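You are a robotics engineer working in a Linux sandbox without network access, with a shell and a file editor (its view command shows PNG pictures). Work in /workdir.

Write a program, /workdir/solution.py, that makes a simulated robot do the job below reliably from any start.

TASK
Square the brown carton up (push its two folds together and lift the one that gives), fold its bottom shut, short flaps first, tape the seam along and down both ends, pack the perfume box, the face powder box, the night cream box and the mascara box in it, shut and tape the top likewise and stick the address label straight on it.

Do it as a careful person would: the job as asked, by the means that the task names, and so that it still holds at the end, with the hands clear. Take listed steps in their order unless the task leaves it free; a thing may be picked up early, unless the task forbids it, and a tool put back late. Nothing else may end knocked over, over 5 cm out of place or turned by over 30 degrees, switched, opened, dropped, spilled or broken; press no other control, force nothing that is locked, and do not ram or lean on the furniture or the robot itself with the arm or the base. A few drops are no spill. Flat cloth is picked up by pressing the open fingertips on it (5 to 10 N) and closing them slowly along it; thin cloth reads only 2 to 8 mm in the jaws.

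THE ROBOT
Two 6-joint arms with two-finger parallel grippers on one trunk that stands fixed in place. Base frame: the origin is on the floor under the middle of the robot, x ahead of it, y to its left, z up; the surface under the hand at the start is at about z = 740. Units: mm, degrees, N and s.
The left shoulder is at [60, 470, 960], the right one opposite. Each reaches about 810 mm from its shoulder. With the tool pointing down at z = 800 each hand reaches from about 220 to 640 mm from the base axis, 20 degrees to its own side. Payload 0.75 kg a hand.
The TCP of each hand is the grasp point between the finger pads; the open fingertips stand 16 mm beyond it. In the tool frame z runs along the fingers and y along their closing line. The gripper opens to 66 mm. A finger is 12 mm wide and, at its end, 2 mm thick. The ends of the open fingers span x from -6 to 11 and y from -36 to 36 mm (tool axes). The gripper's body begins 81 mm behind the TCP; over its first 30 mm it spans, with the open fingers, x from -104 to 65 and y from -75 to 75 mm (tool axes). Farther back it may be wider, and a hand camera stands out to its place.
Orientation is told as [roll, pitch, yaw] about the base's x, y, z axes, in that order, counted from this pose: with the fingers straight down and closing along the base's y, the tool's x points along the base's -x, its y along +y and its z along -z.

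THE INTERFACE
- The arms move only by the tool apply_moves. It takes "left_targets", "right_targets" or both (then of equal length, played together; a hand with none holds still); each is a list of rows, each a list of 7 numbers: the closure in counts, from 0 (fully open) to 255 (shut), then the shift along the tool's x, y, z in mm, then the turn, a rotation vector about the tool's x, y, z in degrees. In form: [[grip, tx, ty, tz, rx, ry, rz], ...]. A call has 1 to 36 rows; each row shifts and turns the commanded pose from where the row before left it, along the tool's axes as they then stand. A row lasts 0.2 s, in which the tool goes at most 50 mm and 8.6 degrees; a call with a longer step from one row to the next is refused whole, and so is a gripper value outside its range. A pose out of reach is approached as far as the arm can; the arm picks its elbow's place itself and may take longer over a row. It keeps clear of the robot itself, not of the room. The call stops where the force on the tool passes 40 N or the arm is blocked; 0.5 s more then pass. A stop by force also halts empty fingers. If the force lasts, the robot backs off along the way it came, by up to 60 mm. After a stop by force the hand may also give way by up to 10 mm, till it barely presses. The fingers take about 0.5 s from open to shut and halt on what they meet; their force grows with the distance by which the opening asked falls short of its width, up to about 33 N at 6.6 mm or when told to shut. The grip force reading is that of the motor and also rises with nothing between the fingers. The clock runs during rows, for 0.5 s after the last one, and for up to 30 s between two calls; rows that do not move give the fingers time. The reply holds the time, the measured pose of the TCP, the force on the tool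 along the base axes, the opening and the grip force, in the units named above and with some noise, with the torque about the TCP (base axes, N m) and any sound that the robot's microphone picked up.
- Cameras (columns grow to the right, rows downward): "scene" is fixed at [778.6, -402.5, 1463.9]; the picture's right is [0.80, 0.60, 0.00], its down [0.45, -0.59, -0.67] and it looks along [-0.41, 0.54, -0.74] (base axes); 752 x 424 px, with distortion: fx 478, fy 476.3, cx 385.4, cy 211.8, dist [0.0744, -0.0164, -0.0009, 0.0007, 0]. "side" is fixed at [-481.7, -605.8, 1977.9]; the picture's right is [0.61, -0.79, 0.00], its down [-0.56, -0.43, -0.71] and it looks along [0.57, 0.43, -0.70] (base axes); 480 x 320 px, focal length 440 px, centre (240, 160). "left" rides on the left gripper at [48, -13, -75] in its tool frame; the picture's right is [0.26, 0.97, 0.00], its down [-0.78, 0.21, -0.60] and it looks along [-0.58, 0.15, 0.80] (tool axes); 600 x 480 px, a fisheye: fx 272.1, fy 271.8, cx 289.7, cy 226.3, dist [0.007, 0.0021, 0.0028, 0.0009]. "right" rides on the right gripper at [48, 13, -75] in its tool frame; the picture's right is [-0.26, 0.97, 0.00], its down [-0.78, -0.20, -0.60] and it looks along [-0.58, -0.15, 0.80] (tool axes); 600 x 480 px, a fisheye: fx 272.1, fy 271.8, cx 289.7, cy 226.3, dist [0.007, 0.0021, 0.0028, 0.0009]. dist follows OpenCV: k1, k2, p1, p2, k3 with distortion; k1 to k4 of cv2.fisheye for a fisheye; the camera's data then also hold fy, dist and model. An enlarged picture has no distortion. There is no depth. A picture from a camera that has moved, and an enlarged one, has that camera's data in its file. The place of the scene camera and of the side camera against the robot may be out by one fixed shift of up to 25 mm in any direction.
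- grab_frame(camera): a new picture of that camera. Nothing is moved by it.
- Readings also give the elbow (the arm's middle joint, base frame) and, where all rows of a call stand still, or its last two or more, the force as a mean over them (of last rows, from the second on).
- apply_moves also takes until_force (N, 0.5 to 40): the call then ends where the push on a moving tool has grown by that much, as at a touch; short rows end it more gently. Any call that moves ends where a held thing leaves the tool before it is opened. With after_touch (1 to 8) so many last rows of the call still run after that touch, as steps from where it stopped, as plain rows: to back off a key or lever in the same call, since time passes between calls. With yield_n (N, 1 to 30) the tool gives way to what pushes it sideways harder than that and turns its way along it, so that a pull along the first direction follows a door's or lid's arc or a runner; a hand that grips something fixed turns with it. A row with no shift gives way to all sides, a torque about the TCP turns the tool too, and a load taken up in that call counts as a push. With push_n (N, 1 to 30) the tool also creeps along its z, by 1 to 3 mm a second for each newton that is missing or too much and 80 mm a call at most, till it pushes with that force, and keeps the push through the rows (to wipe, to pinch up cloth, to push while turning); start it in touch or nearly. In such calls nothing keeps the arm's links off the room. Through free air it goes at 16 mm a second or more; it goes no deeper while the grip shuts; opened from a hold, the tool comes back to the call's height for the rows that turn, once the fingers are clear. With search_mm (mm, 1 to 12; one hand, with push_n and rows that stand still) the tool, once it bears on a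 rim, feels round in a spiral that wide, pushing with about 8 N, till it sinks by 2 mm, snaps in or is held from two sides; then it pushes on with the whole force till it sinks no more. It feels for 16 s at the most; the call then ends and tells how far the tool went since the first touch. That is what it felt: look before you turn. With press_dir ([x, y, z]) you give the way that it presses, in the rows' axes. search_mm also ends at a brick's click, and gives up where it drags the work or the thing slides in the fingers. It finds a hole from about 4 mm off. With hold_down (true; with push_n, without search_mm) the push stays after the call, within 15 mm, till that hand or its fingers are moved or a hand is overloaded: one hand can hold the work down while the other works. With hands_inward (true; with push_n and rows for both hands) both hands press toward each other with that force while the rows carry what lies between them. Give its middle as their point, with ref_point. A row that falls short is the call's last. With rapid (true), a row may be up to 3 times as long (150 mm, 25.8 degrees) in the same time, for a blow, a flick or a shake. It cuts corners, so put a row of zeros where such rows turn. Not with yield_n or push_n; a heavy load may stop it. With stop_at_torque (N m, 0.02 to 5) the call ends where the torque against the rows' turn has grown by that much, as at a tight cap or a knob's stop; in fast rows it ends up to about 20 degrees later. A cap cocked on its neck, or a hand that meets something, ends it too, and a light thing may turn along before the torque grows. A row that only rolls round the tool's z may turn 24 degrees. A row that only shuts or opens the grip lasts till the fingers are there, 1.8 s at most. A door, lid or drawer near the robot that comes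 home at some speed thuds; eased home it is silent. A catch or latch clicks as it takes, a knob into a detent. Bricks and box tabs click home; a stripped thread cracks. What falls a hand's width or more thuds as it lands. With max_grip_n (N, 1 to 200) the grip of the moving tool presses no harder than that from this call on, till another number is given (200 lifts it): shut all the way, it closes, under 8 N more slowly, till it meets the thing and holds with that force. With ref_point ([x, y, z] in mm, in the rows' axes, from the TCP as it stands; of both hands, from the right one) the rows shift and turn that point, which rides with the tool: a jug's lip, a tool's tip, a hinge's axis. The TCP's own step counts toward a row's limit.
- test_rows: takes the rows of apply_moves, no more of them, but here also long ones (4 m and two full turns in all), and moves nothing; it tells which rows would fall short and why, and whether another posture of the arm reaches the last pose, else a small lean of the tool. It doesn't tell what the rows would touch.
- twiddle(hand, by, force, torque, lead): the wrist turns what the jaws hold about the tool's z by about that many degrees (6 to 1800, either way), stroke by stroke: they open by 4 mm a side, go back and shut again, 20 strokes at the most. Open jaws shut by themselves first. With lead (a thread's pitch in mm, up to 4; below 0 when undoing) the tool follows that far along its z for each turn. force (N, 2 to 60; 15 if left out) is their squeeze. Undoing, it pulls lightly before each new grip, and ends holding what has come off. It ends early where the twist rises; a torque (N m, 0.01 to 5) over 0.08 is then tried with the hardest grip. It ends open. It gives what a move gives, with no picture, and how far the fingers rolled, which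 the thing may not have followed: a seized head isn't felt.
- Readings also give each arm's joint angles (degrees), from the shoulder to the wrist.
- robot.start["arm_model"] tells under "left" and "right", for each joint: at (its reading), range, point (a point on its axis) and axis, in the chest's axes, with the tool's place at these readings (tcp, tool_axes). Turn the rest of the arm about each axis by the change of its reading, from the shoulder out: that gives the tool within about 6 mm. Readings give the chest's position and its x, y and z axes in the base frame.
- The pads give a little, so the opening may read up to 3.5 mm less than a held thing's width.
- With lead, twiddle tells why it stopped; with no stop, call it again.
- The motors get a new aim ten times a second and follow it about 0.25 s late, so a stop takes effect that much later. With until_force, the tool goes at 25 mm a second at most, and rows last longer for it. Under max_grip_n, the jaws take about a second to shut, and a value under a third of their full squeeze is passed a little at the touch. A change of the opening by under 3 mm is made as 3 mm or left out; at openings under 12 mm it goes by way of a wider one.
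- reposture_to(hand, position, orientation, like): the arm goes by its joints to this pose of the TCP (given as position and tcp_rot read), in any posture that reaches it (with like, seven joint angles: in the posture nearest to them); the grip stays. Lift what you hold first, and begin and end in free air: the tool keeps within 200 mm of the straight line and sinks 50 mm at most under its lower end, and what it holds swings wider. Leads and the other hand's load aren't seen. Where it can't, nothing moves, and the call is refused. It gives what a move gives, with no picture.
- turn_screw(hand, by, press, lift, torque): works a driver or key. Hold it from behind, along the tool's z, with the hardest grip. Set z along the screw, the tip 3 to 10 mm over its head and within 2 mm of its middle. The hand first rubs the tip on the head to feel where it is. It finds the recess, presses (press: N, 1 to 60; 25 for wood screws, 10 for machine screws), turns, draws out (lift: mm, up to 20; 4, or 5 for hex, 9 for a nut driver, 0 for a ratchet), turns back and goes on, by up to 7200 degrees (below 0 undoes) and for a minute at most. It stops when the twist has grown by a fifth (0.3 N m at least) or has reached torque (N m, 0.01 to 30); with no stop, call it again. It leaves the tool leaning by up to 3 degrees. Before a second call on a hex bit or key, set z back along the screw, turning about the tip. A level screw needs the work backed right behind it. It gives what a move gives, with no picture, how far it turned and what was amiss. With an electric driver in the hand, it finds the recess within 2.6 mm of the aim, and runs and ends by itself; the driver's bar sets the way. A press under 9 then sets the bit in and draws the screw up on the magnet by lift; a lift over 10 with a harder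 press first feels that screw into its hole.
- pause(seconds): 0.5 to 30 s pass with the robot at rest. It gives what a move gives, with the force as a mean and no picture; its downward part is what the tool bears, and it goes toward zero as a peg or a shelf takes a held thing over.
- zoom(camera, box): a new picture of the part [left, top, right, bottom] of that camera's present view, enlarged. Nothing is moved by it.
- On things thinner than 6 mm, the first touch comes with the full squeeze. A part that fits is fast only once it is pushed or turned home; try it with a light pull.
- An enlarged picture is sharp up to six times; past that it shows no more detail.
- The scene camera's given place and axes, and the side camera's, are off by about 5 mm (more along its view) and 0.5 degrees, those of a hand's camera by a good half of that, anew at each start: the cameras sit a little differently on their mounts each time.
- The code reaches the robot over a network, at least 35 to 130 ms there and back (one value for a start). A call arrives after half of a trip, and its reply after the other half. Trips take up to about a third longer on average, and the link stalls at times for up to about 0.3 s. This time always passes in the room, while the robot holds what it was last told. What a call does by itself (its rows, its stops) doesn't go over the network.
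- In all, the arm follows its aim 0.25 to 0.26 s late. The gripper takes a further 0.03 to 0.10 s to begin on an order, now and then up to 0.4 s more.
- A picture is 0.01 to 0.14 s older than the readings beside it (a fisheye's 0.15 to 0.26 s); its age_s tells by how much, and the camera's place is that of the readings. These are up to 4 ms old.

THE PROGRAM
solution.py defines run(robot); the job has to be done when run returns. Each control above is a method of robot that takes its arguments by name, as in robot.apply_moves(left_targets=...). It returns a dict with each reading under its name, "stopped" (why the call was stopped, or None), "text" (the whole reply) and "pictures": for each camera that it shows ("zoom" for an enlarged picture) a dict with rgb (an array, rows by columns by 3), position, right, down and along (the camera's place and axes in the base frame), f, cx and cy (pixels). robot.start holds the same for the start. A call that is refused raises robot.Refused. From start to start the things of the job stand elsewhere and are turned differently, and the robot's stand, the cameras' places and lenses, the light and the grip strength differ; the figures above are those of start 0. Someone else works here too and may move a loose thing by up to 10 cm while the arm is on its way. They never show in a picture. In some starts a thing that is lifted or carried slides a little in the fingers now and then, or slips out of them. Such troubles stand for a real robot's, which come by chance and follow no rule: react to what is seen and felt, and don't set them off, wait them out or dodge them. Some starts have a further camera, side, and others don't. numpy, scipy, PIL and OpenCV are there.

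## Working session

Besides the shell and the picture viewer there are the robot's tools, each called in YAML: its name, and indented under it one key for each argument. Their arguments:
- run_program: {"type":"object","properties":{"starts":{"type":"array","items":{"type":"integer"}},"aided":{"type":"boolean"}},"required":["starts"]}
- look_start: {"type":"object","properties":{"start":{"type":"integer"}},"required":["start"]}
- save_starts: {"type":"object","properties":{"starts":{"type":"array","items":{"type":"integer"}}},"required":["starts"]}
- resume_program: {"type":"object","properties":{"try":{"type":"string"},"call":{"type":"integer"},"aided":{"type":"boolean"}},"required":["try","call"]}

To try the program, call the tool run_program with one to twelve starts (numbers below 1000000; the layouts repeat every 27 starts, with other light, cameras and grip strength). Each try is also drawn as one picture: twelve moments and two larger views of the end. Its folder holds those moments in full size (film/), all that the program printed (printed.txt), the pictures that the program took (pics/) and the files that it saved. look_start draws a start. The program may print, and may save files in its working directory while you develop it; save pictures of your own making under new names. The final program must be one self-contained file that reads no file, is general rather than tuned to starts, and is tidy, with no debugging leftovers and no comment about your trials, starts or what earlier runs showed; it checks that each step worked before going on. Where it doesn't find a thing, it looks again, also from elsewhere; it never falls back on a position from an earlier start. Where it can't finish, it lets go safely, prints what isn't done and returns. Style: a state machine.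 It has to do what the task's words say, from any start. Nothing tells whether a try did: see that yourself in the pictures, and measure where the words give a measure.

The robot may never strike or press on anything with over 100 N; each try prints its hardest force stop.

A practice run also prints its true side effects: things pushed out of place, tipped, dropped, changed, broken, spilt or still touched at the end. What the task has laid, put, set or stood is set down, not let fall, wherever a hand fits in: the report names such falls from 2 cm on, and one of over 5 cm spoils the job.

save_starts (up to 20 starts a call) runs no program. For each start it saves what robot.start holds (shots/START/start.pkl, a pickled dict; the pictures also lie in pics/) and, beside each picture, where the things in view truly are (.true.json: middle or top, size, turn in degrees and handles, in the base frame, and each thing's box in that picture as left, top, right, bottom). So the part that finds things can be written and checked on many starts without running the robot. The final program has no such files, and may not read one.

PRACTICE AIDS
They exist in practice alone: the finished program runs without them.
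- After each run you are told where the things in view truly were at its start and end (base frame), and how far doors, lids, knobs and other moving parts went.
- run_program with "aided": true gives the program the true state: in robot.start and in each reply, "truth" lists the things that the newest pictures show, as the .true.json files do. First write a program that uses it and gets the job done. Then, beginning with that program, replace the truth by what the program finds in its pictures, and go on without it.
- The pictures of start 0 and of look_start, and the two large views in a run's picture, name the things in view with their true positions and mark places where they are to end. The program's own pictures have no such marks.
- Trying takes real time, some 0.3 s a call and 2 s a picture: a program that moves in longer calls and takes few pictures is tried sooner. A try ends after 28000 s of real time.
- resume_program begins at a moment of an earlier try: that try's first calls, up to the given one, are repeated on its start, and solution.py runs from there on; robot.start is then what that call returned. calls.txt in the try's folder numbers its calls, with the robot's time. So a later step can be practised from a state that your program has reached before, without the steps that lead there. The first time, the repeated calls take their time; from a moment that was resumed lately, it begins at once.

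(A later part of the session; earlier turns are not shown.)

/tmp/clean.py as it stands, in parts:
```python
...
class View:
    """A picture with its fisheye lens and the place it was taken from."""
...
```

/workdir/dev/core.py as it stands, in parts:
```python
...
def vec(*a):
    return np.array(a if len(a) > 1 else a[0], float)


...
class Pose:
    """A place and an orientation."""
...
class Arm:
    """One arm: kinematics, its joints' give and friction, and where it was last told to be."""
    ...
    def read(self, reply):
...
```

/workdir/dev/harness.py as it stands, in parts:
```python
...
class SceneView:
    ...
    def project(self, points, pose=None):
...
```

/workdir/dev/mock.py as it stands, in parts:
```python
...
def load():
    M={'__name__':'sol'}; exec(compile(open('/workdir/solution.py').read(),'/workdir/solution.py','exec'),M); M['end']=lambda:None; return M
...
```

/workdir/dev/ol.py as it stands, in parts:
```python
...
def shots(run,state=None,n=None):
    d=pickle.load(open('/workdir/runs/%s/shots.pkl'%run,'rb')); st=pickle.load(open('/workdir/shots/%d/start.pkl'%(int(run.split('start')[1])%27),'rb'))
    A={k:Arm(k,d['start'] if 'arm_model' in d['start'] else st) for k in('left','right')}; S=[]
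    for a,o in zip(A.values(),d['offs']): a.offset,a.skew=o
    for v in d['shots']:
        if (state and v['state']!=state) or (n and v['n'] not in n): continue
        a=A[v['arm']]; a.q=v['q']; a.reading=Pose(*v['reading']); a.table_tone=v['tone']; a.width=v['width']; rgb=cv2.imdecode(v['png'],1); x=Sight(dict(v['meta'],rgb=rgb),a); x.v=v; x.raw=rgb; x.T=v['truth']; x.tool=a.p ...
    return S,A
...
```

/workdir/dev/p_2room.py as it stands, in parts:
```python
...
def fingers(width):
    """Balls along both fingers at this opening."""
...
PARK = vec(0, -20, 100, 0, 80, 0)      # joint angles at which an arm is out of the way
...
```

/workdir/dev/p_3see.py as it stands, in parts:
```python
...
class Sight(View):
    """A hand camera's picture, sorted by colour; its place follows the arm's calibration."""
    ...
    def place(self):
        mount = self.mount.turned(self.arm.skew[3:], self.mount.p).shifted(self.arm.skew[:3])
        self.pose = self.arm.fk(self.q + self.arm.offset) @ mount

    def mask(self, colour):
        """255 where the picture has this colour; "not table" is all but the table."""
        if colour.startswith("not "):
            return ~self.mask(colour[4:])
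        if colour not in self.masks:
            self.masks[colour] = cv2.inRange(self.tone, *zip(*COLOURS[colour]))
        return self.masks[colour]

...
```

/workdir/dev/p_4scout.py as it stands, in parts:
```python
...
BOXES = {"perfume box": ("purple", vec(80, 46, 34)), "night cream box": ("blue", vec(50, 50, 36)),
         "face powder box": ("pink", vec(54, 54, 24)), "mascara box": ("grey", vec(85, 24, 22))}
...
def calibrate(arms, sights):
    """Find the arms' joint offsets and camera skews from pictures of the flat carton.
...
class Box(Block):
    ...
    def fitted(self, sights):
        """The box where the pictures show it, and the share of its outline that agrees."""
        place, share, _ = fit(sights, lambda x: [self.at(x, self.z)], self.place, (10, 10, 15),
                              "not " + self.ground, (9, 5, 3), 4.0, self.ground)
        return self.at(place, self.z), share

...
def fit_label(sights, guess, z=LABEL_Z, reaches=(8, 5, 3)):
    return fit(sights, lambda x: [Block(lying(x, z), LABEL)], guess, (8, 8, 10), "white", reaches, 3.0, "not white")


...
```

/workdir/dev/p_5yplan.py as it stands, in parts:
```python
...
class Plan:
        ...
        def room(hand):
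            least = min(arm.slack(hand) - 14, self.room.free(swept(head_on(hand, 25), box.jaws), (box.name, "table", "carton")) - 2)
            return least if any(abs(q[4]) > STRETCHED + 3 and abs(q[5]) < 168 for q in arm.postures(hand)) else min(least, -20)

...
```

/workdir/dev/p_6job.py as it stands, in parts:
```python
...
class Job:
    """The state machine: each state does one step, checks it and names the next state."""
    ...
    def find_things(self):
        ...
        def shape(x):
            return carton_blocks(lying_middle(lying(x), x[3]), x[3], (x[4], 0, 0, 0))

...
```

save_starts:
  starts: [1000,1001,1002,1003,1004,1005,1006,1007,1008,1009,1010,1011,1012,1013,1014,1015,1016,1017,1018,1019]

```text
shots/1000: start.pkl, pics/000_scene.true.json, pics/000_right.true.json, pics/000_left.true.json, pics/000_side.true.json
shots/1001: start.pkl, pics/000_scene.true.json, pics/000_right.true.json, pics/000_left.true.json, pics/000_side.true.json
shots/1002: start.pkl, pics/000_scene.true.json, pics/000_right.true.json, pics/000_left.true.json, pics/000_side.true.json
shots/1003: start.pkl, pics/000_scene.true.json, pics/000_right.true.json, pics/000_left.true.json, pics/000_side.true.json
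shots/1004: start.pkl, pics/000_scene.true.json, pics/000_right.true.json, pics/000_left.true.json, pics/000_side.true.json
shots/1005: start.pkl, pics/000_scene.true.json, pics/000_right.true.json, pics/000_left.true.json, pics/000_side.true.json
shots/1006: start.pkl, pics/000_scene.true.json, pics/000_right.true.json, pics/000_left.true.json, pics/000_side.true.json
shots/1007: start.pkl, pics/000_scene.true.json, pics/000_right.true.json, pics/000_left.true.json, pics/000_side.true.json
shots/1008: start.pkl, pics/000_scene.true.json, pics/000_right.true.json, pics/000_left.true.json, pics/000_side.true.json
shots/1009: start.pkl, pics/000_scene.true.json, pics/000_right.true.json, pics/000_left.true.json, pics/000_side.true.json
shots/1010: start.pkl, pics/000_scene.true.json, pics/000_right.true.json, pics/000_left.true.json, pics/000_side.true.json
shots/1011: start.pkl, pics/000_scene.true.json, pics/000_right.true.json, pics/000_left.true.json, pics/000_side.true.json
shots/1012: start.pkl, pics/000_scene.true.json, pics/000_right.true.json, pics/000_left.true.json, pics/000_side.true.json
shots/1013: start.pkl, pics/000_scene.true.json, pics/000_right.true.json, pics/000_left.true.json, pics/000_side.true.json
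shots/1014: start.pkl, pics/000_scene.true.json, pics/000_right.true.json, pics/000_left.true.json, pics/000_side.true.json
shots/1015: start.pkl, pics/000_scene.true.json, pics/000_right.true.json, pics/000_left.true.json, pics/000_side.true.json
shots/1016: start.pkl, pics/000_scene.true.json, pics/000_right.true.json, pics/000_left.true.json, pics/000_side.true.json
shots/1017: start.pkl, pics/000_scene.true.json, pics/000_right.true.json, pics/000_left.true.json, pics/000_side.true.json
shots/1018: start.pkl, pics/000_scene.true.json, pics/000_right.true.json, pics/000_left.true.json, pics/000_side.true.json
shots/1019: start.pkl, pics/000_scene.true.json, pics/000_right.true.json, pics/000_left.true.json, pics/000_side.true.json
```

save_starts:
  starts: [1020,1021,1022,1023,1024,1025,1026,1027,1028,1029,1030,1031,1032,1033,1034,1035,1036,1037,1038,1039]

```text
shots/1020: start.pkl, pics/000_scene.true.json, pics/000_right.true.json, pics/000_left.true.json, pics/000_side.true.json
shots/1021: start.pkl, pics/000_scene.true.json, pics/000_right.true.json, pics/000_left.true.json, pics/000_side.true.json
shots/1022: start.pkl, pics/000_scene.true.json, pics/000_right.true.json, pics/000_left.true.json, pics/000_side.true.json
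shots/1023: start.pkl, pics/000_scene.true.json, pics/000_right.true.json, pics/000_left.true.json, pics/000_side.true.json
shots/1024: start.pkl, pics/000_scene.true.json, pics/000_right.true.json, pics/000_left.true.json, pics/000_side.true.json
shots/1025: start.pkl, pics/000_scene.true.json, pics/000_right.true.json, pics/000_left.true.json, pics/000_side.true.json
shots/1026: start.pkl, pics/000_scene.true.json, pics/000_right.true.json, pics/000_left.true.json, pics/000_side.true.json
shots/1027: start.pkl, pics/000_scene.true.json, pics/000_right.true.json, pics/000_left.true.json, pics/000_side.true.json
shots/1028: start.pkl, pics/000_scene.true.json, pics/000_right.true.json, pics/000_left.true.json, pics/000_side.true.json
shots/1029: start.pkl, pics/000_scene.true.json, pics/000_right.true.json, pics/000_left.true.json, pics/000_side.true.json
shots/1030: start.pkl, pics/000_scene.true.json, pics/000_right.true.json, pics/000_left.true.json, pics/000_side.true.json
shots/1031: start.pkl, pics/000_scene.true.json, pics/000_right.true.json, pics/000_left.true.json, pics/000_side.true.json
shots/1032: start.pkl, pics/000_scene.true.json, pics/000_right.true.json, pics/000_left.true.json, pics/000_side.true.json
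shots/1033: start.pkl, pics/000_scene.true.json, pics/000_right.true.json, pics/000_left.true.json, pics/000_side.true.json
shots/1034: start.pkl, pics/000_scene.true.json, pics/000_right.true.json, pics/000_left.true.json, pics/000_side.true.json
shots/1035: start.pkl, pics/000_scene.true.json, pics/000_right.true.json, pics/000_left.true.json, pics/000_side.true.json
shots/1036: start.pkl, pics/000_scene.true.json, pics/000_right.true.json, pics/000_left.true.json, pics/000_side.true.json
shots/1037: start.pkl, pics/000_scene.true.json, pics/000_right.true.json, pics/000_left.true.json, pics/000_side.true.json
shots/1038: start.pkl, pics/000_scene.true.json, pics/000_right.true.json, pics/000_left.true.json, pics/000_side.true.json
shots/1039: start.pkl, pics/000_scene.true.json, pics/000_right.true.json, pics/000_left.true.json, pics/000_side.true.json
```

save_starts:
  starts: [1040,1041,1042,1043,1044,1045,1046,1047,1048,1049,1050,1051,1052,1053,1054,1055,1056,1057,1058,1059]

```text
shots/1040: start.pkl, pics/000_scene.true.json, pics/000_right.true.json, pics/000_left.true.json, pics/000_side.true.json
shots/1041: start.pkl, pics/000_scene.true.json, pics/000_right.true.json, pics/000_left.true.json, pics/000_side.true.json
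shots/1042: start.pkl, pics/000_scene.true.json, pics/000_right.true.json, pics/000_left.true.json, pics/000_side.true.json
shots/1043: start.pkl, pics/000_scene.true.json, pics/000_right.true.json, pics/000_left.true.json, pics/000_side.true.json
shots/1044: start.pkl, pics/000_scene.true.json, pics/000_right.true.json, pics/000_left.true.json, pics/000_side.true.json
shots/1045: start.pkl, pics/000_scene.true.json, pics/000_right.true.json, pics/000_left.true.json, pics/000_side.true.json
shots/1046: start.pkl, pics/000_scene.true.json, pics/000_right.true.json, pics/000_left.true.json, pics/000_side.true.json
shots/1047: start.pkl, pics/000_scene.true.json, pics/000_right.true.json, pics/000_left.true.json, pics/000_side.true.json
shots/1048: start.pkl, pics/000_scene.true.json, pics/000_right.true.json, pics/000_left.true.json, pics/000_side.true.json
shots/1049: start.pkl, pics/000_scene.true.json, pics/000_right.true.json, pics/000_left.true.json, pics/000_side.true.json
shots/1050: start.pkl, pics/000_scene.true.json, pics/000_right.true.json, pics/000_left.true.json, pics/000_side.true.json
shots/1051: start.pkl, pics/000_scene.true.json, pics/000_right.true.json, pics/000_left.true.json, pics/000_side.true.json
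shots/1052: start.pkl, pics/000_scene.true.json, pics/000_right.true.json, pics/000_left.true.json, pics/000_side.true.json
shots/1053: start.pkl, pics/000_scene.true.json, pics/000_right.true.json, pics/000_left.true.json, pics/000_side.true.json
shots/1054: start.pkl, pics/000_scene.true.json, pics/000_right.true.json, pics/000_left.true.json, pics/000_side.true.json
shots/1055: start.pkl, pics/000_scene.true.json, pics/000_right.true.json, pics/000_left.true.json, pics/000_side.true.json
shots/1056: start.pkl, pics/000_scene.true.json, pics/000_right.true.json, pics/000_left.true.json, pics/000_side.true.json
shots/1057: start.pkl, pics/000_scene.true.json, pics/000_right.true.json, pics/000_left.true.json, pics/000_side.true.json
shots/1058: start.pkl, pics/000_scene.true.json, pics/000_right.true.json, pics/000_left.true.json, pics/000_side.true.json
shots/1059: start.pkl, pics/000_scene.true.json, pics/000_right.true.json, pics/000_left.true.json, pics/000_side.true.json
```

```bash
cd /workdir; cat > dev/casts.py <<'E'
exec(open('/workdir/dev/ol.py').read())
u,_,vt=np.linalg.svd(vec([[0.26,0.97,0],[-0.78,0.21,-0.6],[-0.58,0.15,0.8]]).T); ML=Pose((48,-13,-75),u@vt)
u,_,vt=np.linalg.svd(vec([[-0.26,0.97,0],[-0.78,-0.2,-0.6],[-0.58,-0.15,0.8]]).T); MR=Pose((48,13,-75),u@vt)
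out=[]
for p in glob.glob('/workdir/shots/1???/start.pkl'):
  st=pickle.load(open(p,'rb'))
  for cam,M in (('left',ML),('right',MR)):
    v=View(st['pictures'][cam]); g=cv2.GaussianBlur(v.rgb.astype(np.float32),(0,0),.7)
    tone=np.log(g+4)@np.float32([[1,-.5,1/3],[0,1,1/3],[-1,-.5,1/3]])
    hid=np.zeros(tone.shape[:2],np.uint8)
    for fi in (fingers(66)[s::2,:3] for s in (0,1)): cv2.fillConvexPoly(hid,cv2.convexHull(np.int32(v.project(fi,M))),1)
    G=np.median(tone[(hid>0)&(tone[...,2]<4.5)&(tone[...,2]>3)],0)
    b=cv2.inRange(tone,G*(1,1,0)+(-.5,-.04,4.3),G*(1,1,0)+(-.19,.085,5.6))>0
    noise=np.median(np.abs(v.rgb-g)[b]); gr=cv2.Sobel(v.rgb[...,1].astype(np.float32),-1,1,0); g2=cv2.Sobel(cv2.GaussianBlur(v.rgb[...,1].astype(np.float32),(0,0),2),-1,1,0)
    out.append((int(p.split('/')[-2]),cam[0],np.r_[G,np.median(tone[b],0),noise,np.percentile(np.abs(gr),99.7)/np.percentile(np.abs(g2),99.7)]))
np.set_printoptions(precision=2); X=vec([o[2] for o in out]); print(len(X),np.median(X,0),X.std(0))
for c,n in ((0,'warm'),(1,'green'),(5,'bright'),(6,'noise'),(7,'sharp')):
    out.sort(key=lambda o:o[2][c]); print(n,*['%d%s %.2f'%(o[0],o[1],o[2][c]) for o in out[:4]+out[-4:]],sep=' | ')
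E
python3 dev/casts.py; cat > /tmp/s254.py <<'E'
exec(open('/workdir/dev/ol.py').read())
run='148_start254'
S,A=shots(run,'survey',range(0,89))
for a in A.values(): a.offset,a.skew=np.zeros(6),np.zeros(6); print(a.cast*100,a.table_tone*100)
for s in S: s.place()
L=[s for s in S if s.arm.name=='left']; R=[s for s in S if s.arm.name=='right']
rc=L[6:]+R[3:]
class RB: start=pickle.load(open('/workdir/shots/11/start.pkl','rb'))
j=Job(RB); j.flat,sh=calibrate(list(A.values()),rc); print(j.flat,(sh*100).round())
for a in j.rig.arms: a.offset,a.skew=A[a.name].offset,A[a.name].skew; a.q_goal=PARK.copy()
for s in S: s.place()
j.sights=S; j.room.blocks.update(things=None,poster=None); j.find_things()
for n in BOXES:
    try: print(n,[round(j.boxes[n].fitted([s])[1],2) for s in R])
    except Exception as e: print(e)
print([round(fit_label([s],j.label)[1],2) for s in R])
E
python3 /tmp/s254.py | sed 's/np.float64//g'
```

```text
120 [ 0.06  0.    3.68 -0.27  0.03  5.07  0.52  2.27] [0.07 0.01 0.1  0.06 0.01 0.09 0.2  0.27]
warm | 1004l -0.24 | 1054l -0.16 | 1059r -0.11 | 1001r -0.11 | 1017l 0.17 | 1028l 0.17 | 1044r 0.20 | 1014r 0.51
green | 1014r -0.05 | 1043l -0.05 | 1030r -0.03 | 1033r -0.02 | 1044l 0.03 | 1059r 0.04 | 1001r 0.04 | 1004l 0.05
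bright | 1006r 4.74 | 1054l 4.77 | 1031r 4.79 | 1053r 4.90 | 1023r 5.24 | 1015r 5.25 | 1002r 5.28 | 1056r 5.32
noise | 1012l 0.31 | 1054l 0.32 | 1037l 0.33 | 1021l 0.33 | 1006l 0.98 | 1053l 1.00 | 1051r 1.05 | 1049r 1.11
sharp | 1025r 1.69 | 1032l 1.74 | 1052r 1.74 | 1005r 1.77 | 1035l 2.75 | 1049l 2.79 | 1025l 2.84 | 1053l 2.86
[10.   0.4  0. ] [-24.8   2.6 514.1]
[-27.3   3.9   0. ] [-56.9   5.8 508.8]
[403.9  13.8  20.7] [94. 93. 91. 92. 93. 94. 89. 94. 93. 94. 92. 87. 92. 94. 93. 92.]
tape gun [424.8 445.1  -7.2] 0.81
label [ 552.  -230.2  187.9] 0.54
perfume box [345.1 293.    7.2] 0.94
night cream box [445.8 299.3  21.7] 0.96
face powder box [ 347.3 -249.9   55.7] 0.91
mascara box [ 473.5 -227.   171.3] 0.83
   best [365.  45.  22.] [ 42.  12. -11.  40. -13.] clutter
   best [480.  75.   0.] [117.  13. 117.  11.  15.] feeder
   best [400.  45.  18.] [22. 34. 42.] feeder
   drag way [480.  75.   0.] 9
perfume box [(0.0), (0.0), (0.0), (0.0), (0.0), (0.93), (0.95), (0.92), (0.93), (0.81), (0.0)]
night cream box [(0.0), (0.0), (0.0), (0.0), (0.4), (0.9), (0.86), (0.0), (0.96), (0.0), (0.0)]
face powder box [(0.96), (0.0), (0.86), (0.96), (0.89), (0.0), (0.0), (0.68), (0.0), (0.86), (0.89)]
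mascara box [(0.92), (0.96), (0.95), (0.87), (0.91), (0.0), (0.0), (0.0), (0.93), (0.0), (0.94)]
[(0.98), (0.95), (0.0), (0.0), (0.98), (0.0), (0.0), (0.0), (0.06), (0.0), (0.81)]
```

```bash
cd /workdir; cat > /tmp/c14.py <<'E'
exec(open('/workdir/dev/ol.py').read())
ims=[]
for k,cam in ((1014,'right'),(1004,'left'),(1056,'right')):
    st=pickle.load(open('/workdir/shots/%d/start.pkl'%k,'rb')); a=Arm(cam,st); s=Sight(st['pictures'][cam],a); print(a.cast*100,a.table_tone*100)
    im=np.zeros((480,600,3),np.uint8)
    for c,col in (('grey',(90,90,90)),('table',(200,150,100)),('card',(60,140,200)),('white',(255,255,255)),('pink',(200,150,255)),('purple',(200,0,150)),('blue',(255,0,0)),('red',(0,0,255))): im[s.mask(c)>0]=col
    ims.append(np.vstack([st['pictures'][cam]['rgb'][...,::-1],im]))
cv2.imwrite('/workdir/v/a.png',cv2.resize(np.hstack(ims),None,fx=.8,fy=.8))
E
python3 /tmp/c14.py
```

```text
[51.4 -5.3  0. ] [ 10.9  -2.5 498.4]
[-23.4   5.2   0. ] [-52.3   7.2 509.5]
[ 6.4 -1.4  0. ] [-25.6   1.  532. ]
```

View /workdir/v/a.png

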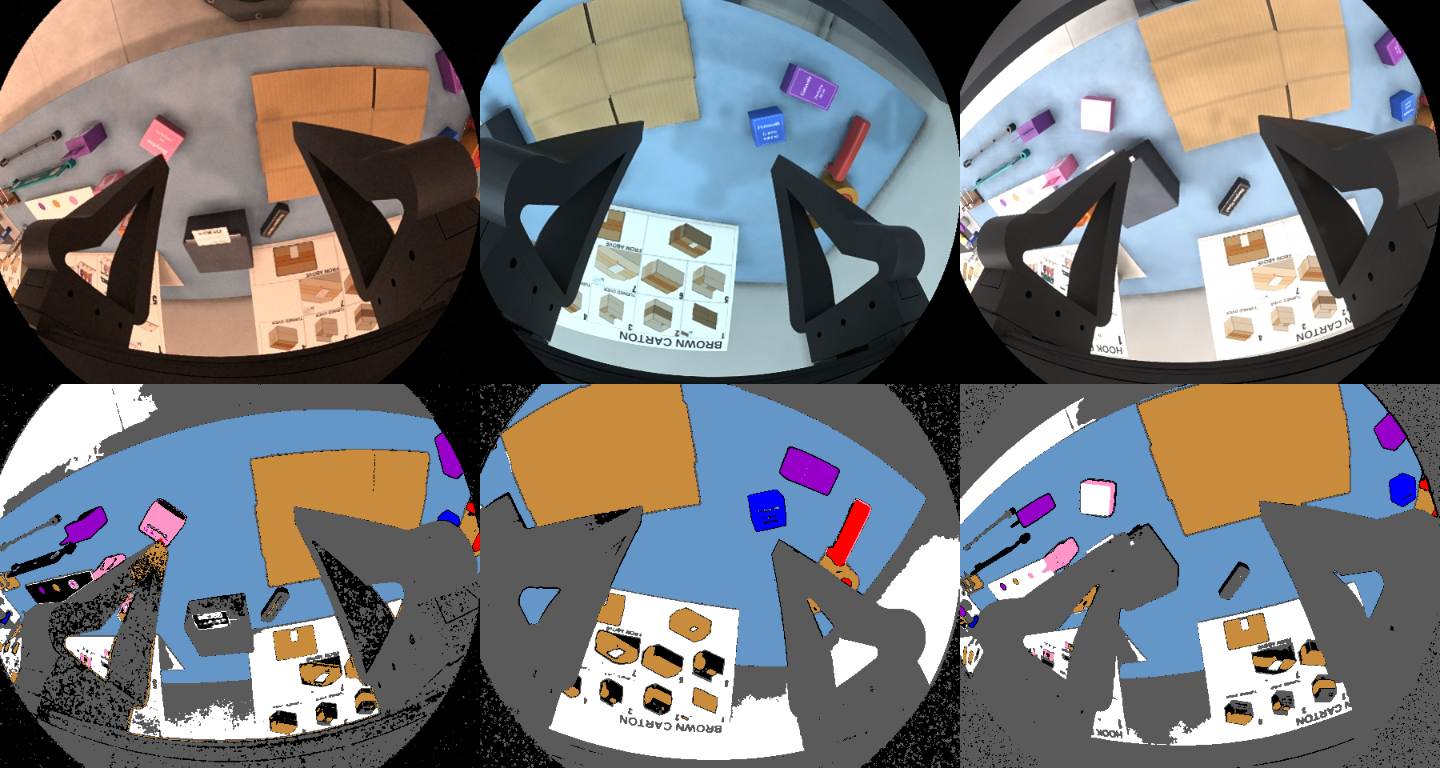

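```bash
cd /workdir; grep -n "def gunrep" -A9 dev/harness.py | cut -c1-260; sed -n '/^GUN_GRIP/,/^def box_grip/p' dev/p_5ways.py | grep -v "^$" | head -90; for r in runs/14[38]_*; do echo -n "$(basename $r) "; grep -h "G (-116 \(11\|24\|39\) " $r/printed.txt | sed 's/.* F /F/; s/ w.*) [0-9]*//' | tr '\n' '|'; echo; done
```

```text
182:def gunrep(job,key,zoom=0):
183-    T=dict(getattr(DEV,'last',{})); L=job.left; G=job.carton.inv()@L.pose@slipped(job.slip).inv(); t=trueroller(job,T)
184-    F=vec(key[3],0,key[4])-job.carton.R.T@(L.pose@job.gun_grip.inv()@ROLLER-L.goal@job.gun_grip.inv()@ROLLER)/(5.5 if key[2]>50 else 3.2,3,2.5 if key[2]>50 else 4.5)
185-    print('  G',I(key),'seen',I([*(G@ROLLER),np.degrees(np.arctan2(-G.R[2,0],-G.R[0,0]))]),'true',t is not None and I(t),'F %.1f %.1f'%(F[0],F[2]),'w',L.width,'slip',I(job.slip[[0,2,4,5]]),round(job.share*100),*heard())
186-    if zoom: szoom(job.carton@G@ROLLER,zoom)
187-def labelrep(job,tag,half=22):
188-    R=job.right; P=R.pose@vec(4,0,25) if tag not in('out','L off','end') else job.carton@LABEL_PLACE.p
189-    T={}
190-    for c in ('scene','side'):
191-        try: T.update(szoom(P,half if c=='scene' else half*.7,c))
GUN_GRIP = Pose((47, 0, -11), TOOL_DOWN)      # in the gun's frame
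ROLLER, ROLLER_RADIUS, ROLL_RIM = vec(234.2, -32.8, 0), 12.5, vec(120, 80.5, -26)
GUN_LOAD = 0.33, GUN_GRIP.inv() @ vec(132, 12, 0)
ENDS = LENGTH / 2 + CARD + ROLLER_RADIUS      # the roller's middle as it runs on an end wall
TOP = LID + ROLLER_RADIUS      # and on the shut flaps
GUN_RESTS = -21.6, 48.0      # standing on its roll, it leans on the end of its handle or on its nose
GUN_REACH = 550.0      # with the wrist farther out, the shoulder does not lift the gun
def slipped(x):
    """The hand's pose on the gun after that has shifted and turned in the fingers."""
    return GUN_GRIP @ Pose().turned(x[3:], (4, 0, -11)).shifted(x[:3])
def gun_at(s, z, tilt, swing=2.0):
    """The gun in the carton's frame, its roller on the seam's line and its handle raised by the tilt.
    At the near end it is swung a little, which keeps the forearm's roll off its stop."""
    axes = np.stack([-vec(cosd(tilt), 0, sind(tilt)), vec(-sind(tilt), 0, cosd(tilt)), EY], 1)
    return Pose((s, 0, z), rot(np.interp(s, (-ENDS - 14, -ENDS, -55), (-swing - 3, -swing, 0)) * EZ) @ axes) @ Pose(-ROLLER)
def gun_rising(gun, slide):
    """The gun as it is rolled up over the rim of its tape, which keeps its weight off the fingers."""
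    drawn = vec(max((gun @ (250 * EY))[0] - 465, 0), slide, 0)      # to where the arm can lift it
    return [(gun @ Pose().turned(-80 * t * EX, ROLL_RIM)).shifted(-t * drawn) for t in np.linspace(0, 1, 19)]
def gun_standing(share, pitch):
    """The gun, from lying on its side to standing on its roll."""
    return Pose().turned(-90 * share * EX, ROLL_RIM) @ Pose().turned(share * pitch * EZ, (127, 27, 0))
def laying(pitch, way, t):
    """The hand on a standing gun as it lays that down, with t going from 1 to 0."""
    first, last, along, end = way
    slant = rot((last + t * (first - last)) * EX) @ rot(along * EY)
    return gun_standing(end + t * (1 - end), pitch) @ Pose(47 * EX, slant @ TOOL_DOWN)
LAYING = [(20, 4, -25, 0), (38, 8, 0, 0), (38, 8, -25, 0), (90, 90, 0, 0.4), (90, 90, -30, 0.4)]
"""The hand's slant across the handle at first and at last, its slant along it, and how far the gun stands when it is let go."""
def gun_aloft(gun):
    """The gun upright and nose down, above the place where it lay."""
    hand = lying(place_of(gun)) @ gun_at(0, 0, 50) @ GUN_GRIP
    return Pose((*np.minimum((gun @ GUN_GRIP.p)[:2], (400, 350)), TABLE + 370), hand.R) @ GUN_GRIP.inv()
LEG = 45.0      # of tape down each end
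AGAINST_THE_END = [(-ENDS, LID - LEG, 80, newtons, 0) for newtons in (4, 7, 7)]
UP_THE_END = [(-ENDS, LID - 39, 80, 7, 2), (-ENDS, LID - 26, 80, 7, 2.5), (-ENDS, LID - 11, 80, 7, 3)]
ONTO_THE_LID = [(-ENDS, LID + 2, 80, 2, 3), (-ENDS + 2, LID + 20, 80, 0, 3), (-98, LID + 18, 80, 1, 1), (-94, TOP, 80, 2, -4),
                (-82, TOP, 80, 2, -6.5)]
ALONG_THE_SEAM = [(s, TOP, tilt, 2, -6.5) for s, tilt in ((-60, 78), (-35, 74), (-10, 67), (15, 58), (40, 49), (60, 41), (78, 32), (95, 24))]
OVER_THE_EDGE = [(99, TOP, 22, 2, 0), (ENDS + 4, TOP, 20, 1, 0), (ENDS + 3, LID - 11, 20, 0, -1.5)]
CUTTING = [(ENDS, LID - LEG, 20, -2, 0), (ENDS + 2, LID - LEG + 3, 45, -2, 0), (ENDS + 8, LID - LEG + 6, 62, -2, 0),
           (ENDS + 40, LID - LEG + 14, 62, 0, 0)]
"""The roller's place along the seam and its height, the gun's tilt, and the roller's push along the seam and upward."""
TAPING = [(-ENDS - 14, LID + 40, 80), (-ENDS - 14, LID - LEG, 80)] + [
    key[:3] for key in AGAINST_THE_END + UP_THE_END + ONTO_THE_LID + ALONG_THE_SEAM + OVER_THE_EDGE + CUTTING]
def down_the_end(depth):
    return ENDS, LID - depth, 20, -7, -1.5
def tipping(share):
    """The carton's middle, from where it stood on its flaps to where it lies on its far end."""
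    return Pose((0, 0, np.interp(share, (0, 0.25, 0.75, 1), (ON_FLAPS, 160, 160, LENGTH / 2 + CARD))),
                rot(np.interp(share, (0.15, 0.85), (0, 90)) * EY))
def righting(share):
    """The middle of the carton, now with its open end up, from where it lay on one end to where it stands."""
    return Pose((0, 0, np.interp(share, (0, 0.2, 0.6, 0.8, 1), (LENGTH / 2 + CARD, 130, 125, 75, ON_BOTTOM + 2))),
                rot(np.interp(share, (0.15, 0.85), (-90, 0)) * EY))
def righting_grip(angle=0.0, lean=45.0):
    """The left hand on the flap by which it sets the carton on its bottom."""
    return flap_grip(LEFT, angle, -55, lean, 54) @ Pose(R=rot(180 * EZ))
def spreading(way, angle, off=0.0):
    """The right hand, shut, inside the right flap, with its fingers pointing this way."""
    return touch(on_flap(RIGHT, angle, 0, 52, -CARD - 3 - off), way)
SPREADING = [leaning(15, 42), leaning(15, 32), leaning(0, 42), leaning(25, 50)]
SPREAD, WIDE = -75.0, -37.0      # the long flaps are bent out this far, and spring back to here
FLOOR = 2 * CARD - ON_BOTTOM
PACKING = {"perfume box": (-34, 0, 14), "face powder box": (45, 14, 0), "night cream box": (45, 14, 0), "mascara box": (-34, 0, 14)}
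"""Where along the seam each box's pile is; the hand's lean and its shift along the box."""
def packing_grip(box, turn=0.0):
    _, lean, shift = PACKING[box.name]
    return spun(box_grip(box, lean, shift), turn)
LABEL_PLACE = Pose((0, -FLAP / 2, LID), rot(180 * EZ))      # in the carton's frame
PIN = -9.0      # where along its x the label is pinned down while the right hand lets go of it
def label_grip(lean, azimuth=0.0, roll=1, height=0.0):
    """The right hand with the label's free edge between its fingertips, in the label's frame."""
    return touch((9, 0, height), leaning(180 + azimuth, 90 - lean), roll * rot(azimuth * EZ) @ EY)
def labelling(grip):
    """The right hand as it comes down with the label in this grip, lays its far edge on and slides off it."""
    hands = [LABEL_PLACE @ grip.turned(-27 * EY, 9 * EX).shifted(height * EZ) for height in (60, 28, 5)]
    return hands + [hands[-1].back(50)]
def on_label(along, height, swing):
    """The left hand with both fingertips on the label."""
    return LABEL_PLACE @ touch((along, 0, height), leaning(swing, 15), EZ)
143_start196 F5.9 1.8 rip|F5.7 2.0|F5.5 2.7 rip|F6.0 1.7 rip|F5.9 1.2|F5.6 1.8 rip|
143_start197 F6.2 2.2 rip|F5.9 2.5|F6.0 2.8 rip|F6.0 0.6 rip|F5.8 0.4|F5.9 1.4 rip|
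143_start199 F5.9 1.1 rip|F6.2 0.8|F5.9 1.5 rip|F6.0 1.7 rip|F5.2 1.3|F5.1 1.7 rip|
143_start203 F3.8 2.0|F3.8 2.2|F3.8 2.6|F4.5 2.7|F4.1 2.6 rip|F4.1 3.3|F4.2 1.2 snap, rip|F4.2 1.2 rip|F4.2 2.0|F4.3 2.2|F4.3 2.3|F4.3 3.5|F4.5 1.5 snap, rip|F4.6 1.2|F4.4 1.5 rip|
143_start204 F5.8 0.9 rip|F5.6 1.0|F5.6 1.9 rip|F6.3 1.9 snap, rip|F5.5 1.8 rip|F5.6 2.3 rip|
143_start212 F5.7 -0.9|F5.4 -0.9 rip|F3.7 -3.4 rip|F5.6 0.6 rip|F5.3 0.3|F4.9 -0.7 rip|
143_start219 F5.1 1.5 rip|F5.1 1.0|F5.2 1.5 rip|F5.7 1.2 rip|F5.4 0.2 rip|F5.1 0.1|
143_start221 F6.3 1.5 rip|F5.8 1.4|F5.6 2.3 rip|F5.5 1.0 rip|F4.9 0.7|F4.9 1.6 rip|
148_start230 F5.3 0.9 rip|F4.6 0.8|F4.6 1.0 rip|F5.2 1.3 rip|F4.5 0.8|F4.3 1.7 rip|
148_start231 F6.1 3.3 rip|F6.2 3.3|F6.1 3.5 rip|F6.2 1.2 rip|F6.2 1.1|F6.2 1.4 rip|
148_start232 F5.8 0.4 rip|F5.6 0.2 rip|F4.0 -2.8 rip|F6.8 1.0 rip|F6.2 0.2|F5.8 0.9 rip|
148_start233 F5.8 1.1 rip|F6.1 0.6|F6.1 1.1 rip|F6.1 0.6 rip|F6.2 0.1|F5.6 -0.1 rip|
148_start234 F4.2 1.0|F4.2 0.7|F4.0 0.8|F4.3 1.4|F4.1 0.8|F4.1 1.7|F3.9 1.8|F3.8 1.1|F3.8 1.8 rip|
148_start235 F6.1 2.2 rip|F5.6 1.4|F5.4 2.9 rip|F5.7 2.5 snap, rip|F5.1 2.5 rip|F4.7 2.3|
148_start253 F4.4 1.8 rip|F4.3 1.5|F4.1 2.2 rip|F5.6 1.2 rip|F5.2 0.8|F5.2 1.2 rip|
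148_start254 
```

```bash
cd /workdir; ls; ls dev; wc -l dev/core.py dev/p_*.py; cat dev/final.sh; cat dev/mk.sh; cat dev/std.txt; df -h /workdir | tail -1
```

```text
__pycache__
dev
pics
runs
shots
solution.py
start0
v
c2.py
cal1.py
cal2.py
cal3.py
calib.py
cam_old.py
cands.py
casts.py
core.py
core_old.py
cv.py
dbg.py
ed.py
edges.py
exp1.txt
final.sh
final_latest.txt
geo.py
harness.py
last.sh
layouts.py
lib0.py
m.py
mj.sh
mk.sh
mock.py
mockjob.py
off.py
offjob.py
ol.py
ov.py
p_1cam.py
p_2room.py
p_3see.py
p_4scout.py
p_5ways.py
p_5yplan.py
p_6job.py
pack1.py
plans.py
pr.sh
pv.py
rp.sh
s.py
sl.sh
slips.py
snap.py
st.sh
std.txt
stubs.py
study1.py
sv.py
t.py
zs.sh
   427 dev/core.py
    26 dev/p_1cam.py
   196 dev/p_2room.py
   242 dev/p_3see.py
   303 dev/p_4scout.py
   350 dev/p_5ways.py
   208 dev/p_5yplan.py
  1067 dev/p_6job.py
  2819 total
#!/bin/bash
# builds the clean solution.py
cd /workdir; cat dev/core.py $(ls dev/p_*.py) | grep -v "# DEV" | sed 's/; self.share = best\[0\]//' > solution.py; python3 -m py_compile solution.py; cp solution.py dev/final_latest.txt
#!/bin/bash
# mk.sh < experiment : builds solution.py from the parts, the harness and stdin
cd /workdir; cat dev/core.py $(ls dev/p_*.py 2>/dev/null) dev/harness.py - > solution.py; python3 -m py_compile solution.py
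def before(j): j.troubles.clear()
def after(j):
    global END
    if j.troubles.total()>6: END=j.state
    if j.state=='back_off': tell()
/dev/vda        252G   24G   58G  29% /
```

```bash
cd /workdir/dev; grep -n "def \|^class " p_6job.py
```

```text
14:class Job:
17:    def __init__(self, robot):
29:    def advance(self):
41:    def tick(self, step):
45:    def back_off(self):
66:    def put_back(self, arm):
75:    def give_up(self):
82:    def finish(self):
86:    def take_up(self, arm, name, hand, height):
93:    def let_go(self, arm, width, *ways, step=15):
100:    def survey(self):
115:    def find_things(self):
120:        def sure(name, found, least):
140:    def note_box(self, box):
144:    def lies_flat(self):
147:    def search_box(self):
176:    def measure_carton(self, sights, shape, guess, spread):
190:    def reach_box(self, arm, box, paths, grip):
201:    def take_box(self, arm, box, grips):
213:    def check_held(arm, box):
217:    def set_box(self, arm, box, grip, height=45.0):
228:    def relay_place(self, box, grip):
234:    def shove_box(self, arm, box, paths):
242:    def fetch(self, box):
263:    def count_stroke(self, or_else):
269:    def clear(self):
279:    def drag(self):
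292:    def stroke(self, start, end):
309:    def at_folds(self, key, **where):
312:    def fold_tips(self):
316:    def press_folds(self, keys, least=0.0, **where):
323:    def reach_folds(self, keys, jaws, **where):
332:    def square(self):
361:    def square_on(self):
370:    def overbend(self):
375:        def press(keys):
390:    def check_square(self):
392:        def shape(x):
403:    def stand_up(self):
424:    def grip_flap(self, arm, hand):
430:    def check_flap(arm):
438:    def turned(self):
442:    def see_carton(self, arms, views=((30, 110), (55, 170, 30)), down=()):
455:    def press(self, rows):
460:    def enter(self, arm, poses, grip):
464:    def enter_any(self, arm, path, choices, grip):
468:    def move(self, arm, *poses, **options):
471:    def push_flap(self, arm, hand, which, start, end, newtons):
486:    def check_arrived(or_else, *arms):
490:    def note_flaps(self, *angles):
494:    def crease_flaps(self):
513:    def fold_short_flaps(self):
532:    def hold_short_flaps(self):
537:        def overlaps():
557:    def trap_short_flaps(self):
562:        def path(lean):
574:    def bend_right_flap(self, start, end):
577:    def reach_left_flap(self):
585:    def fold_long_flaps(self):
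604:    def press_left_flap(self):
614:    def shut_lid(self):
618:        def path(along):
634:    def beside_seam(self):
640:    def note_gun(self, pose):
643:    def take_gun(self):
671:    def look_for_gun(self, *middle):
676:    def search_gun(self):
683:    def has_gun(self):
686:    def check_gun(self):
691:    def gun_grip(self):
695:    def gun_hand(self, gun):
701:    def see_gun(self):
717:    def roll(self, *keys, step=5.0, axes=EY):
733:    def aim_gun(self):
746:    def start_tape(self):
761:    def run_tape(self):
786:    def put_gun_back(self):
803:    def after_gun(self):
806:    def tidy_gun(self):
838:    def check_tape(self):
857:    def tip_over(self):
868:        def carry(steps):
884:    def set_upright(self):
901:    def spread_flaps(self):
925:    def pack(self):
943:    def note_packed(self, name, sight):
957:    def see_label(self):
971:    def take_label(self):
991:    def hold_label(self):
995:    def lay_label(self):
1018:    def pin_label(self):
1034:    def dab(self, along, width):
1042:    def press_label(self):
1048:    def check_label(self):
1063:def run(robot):
```

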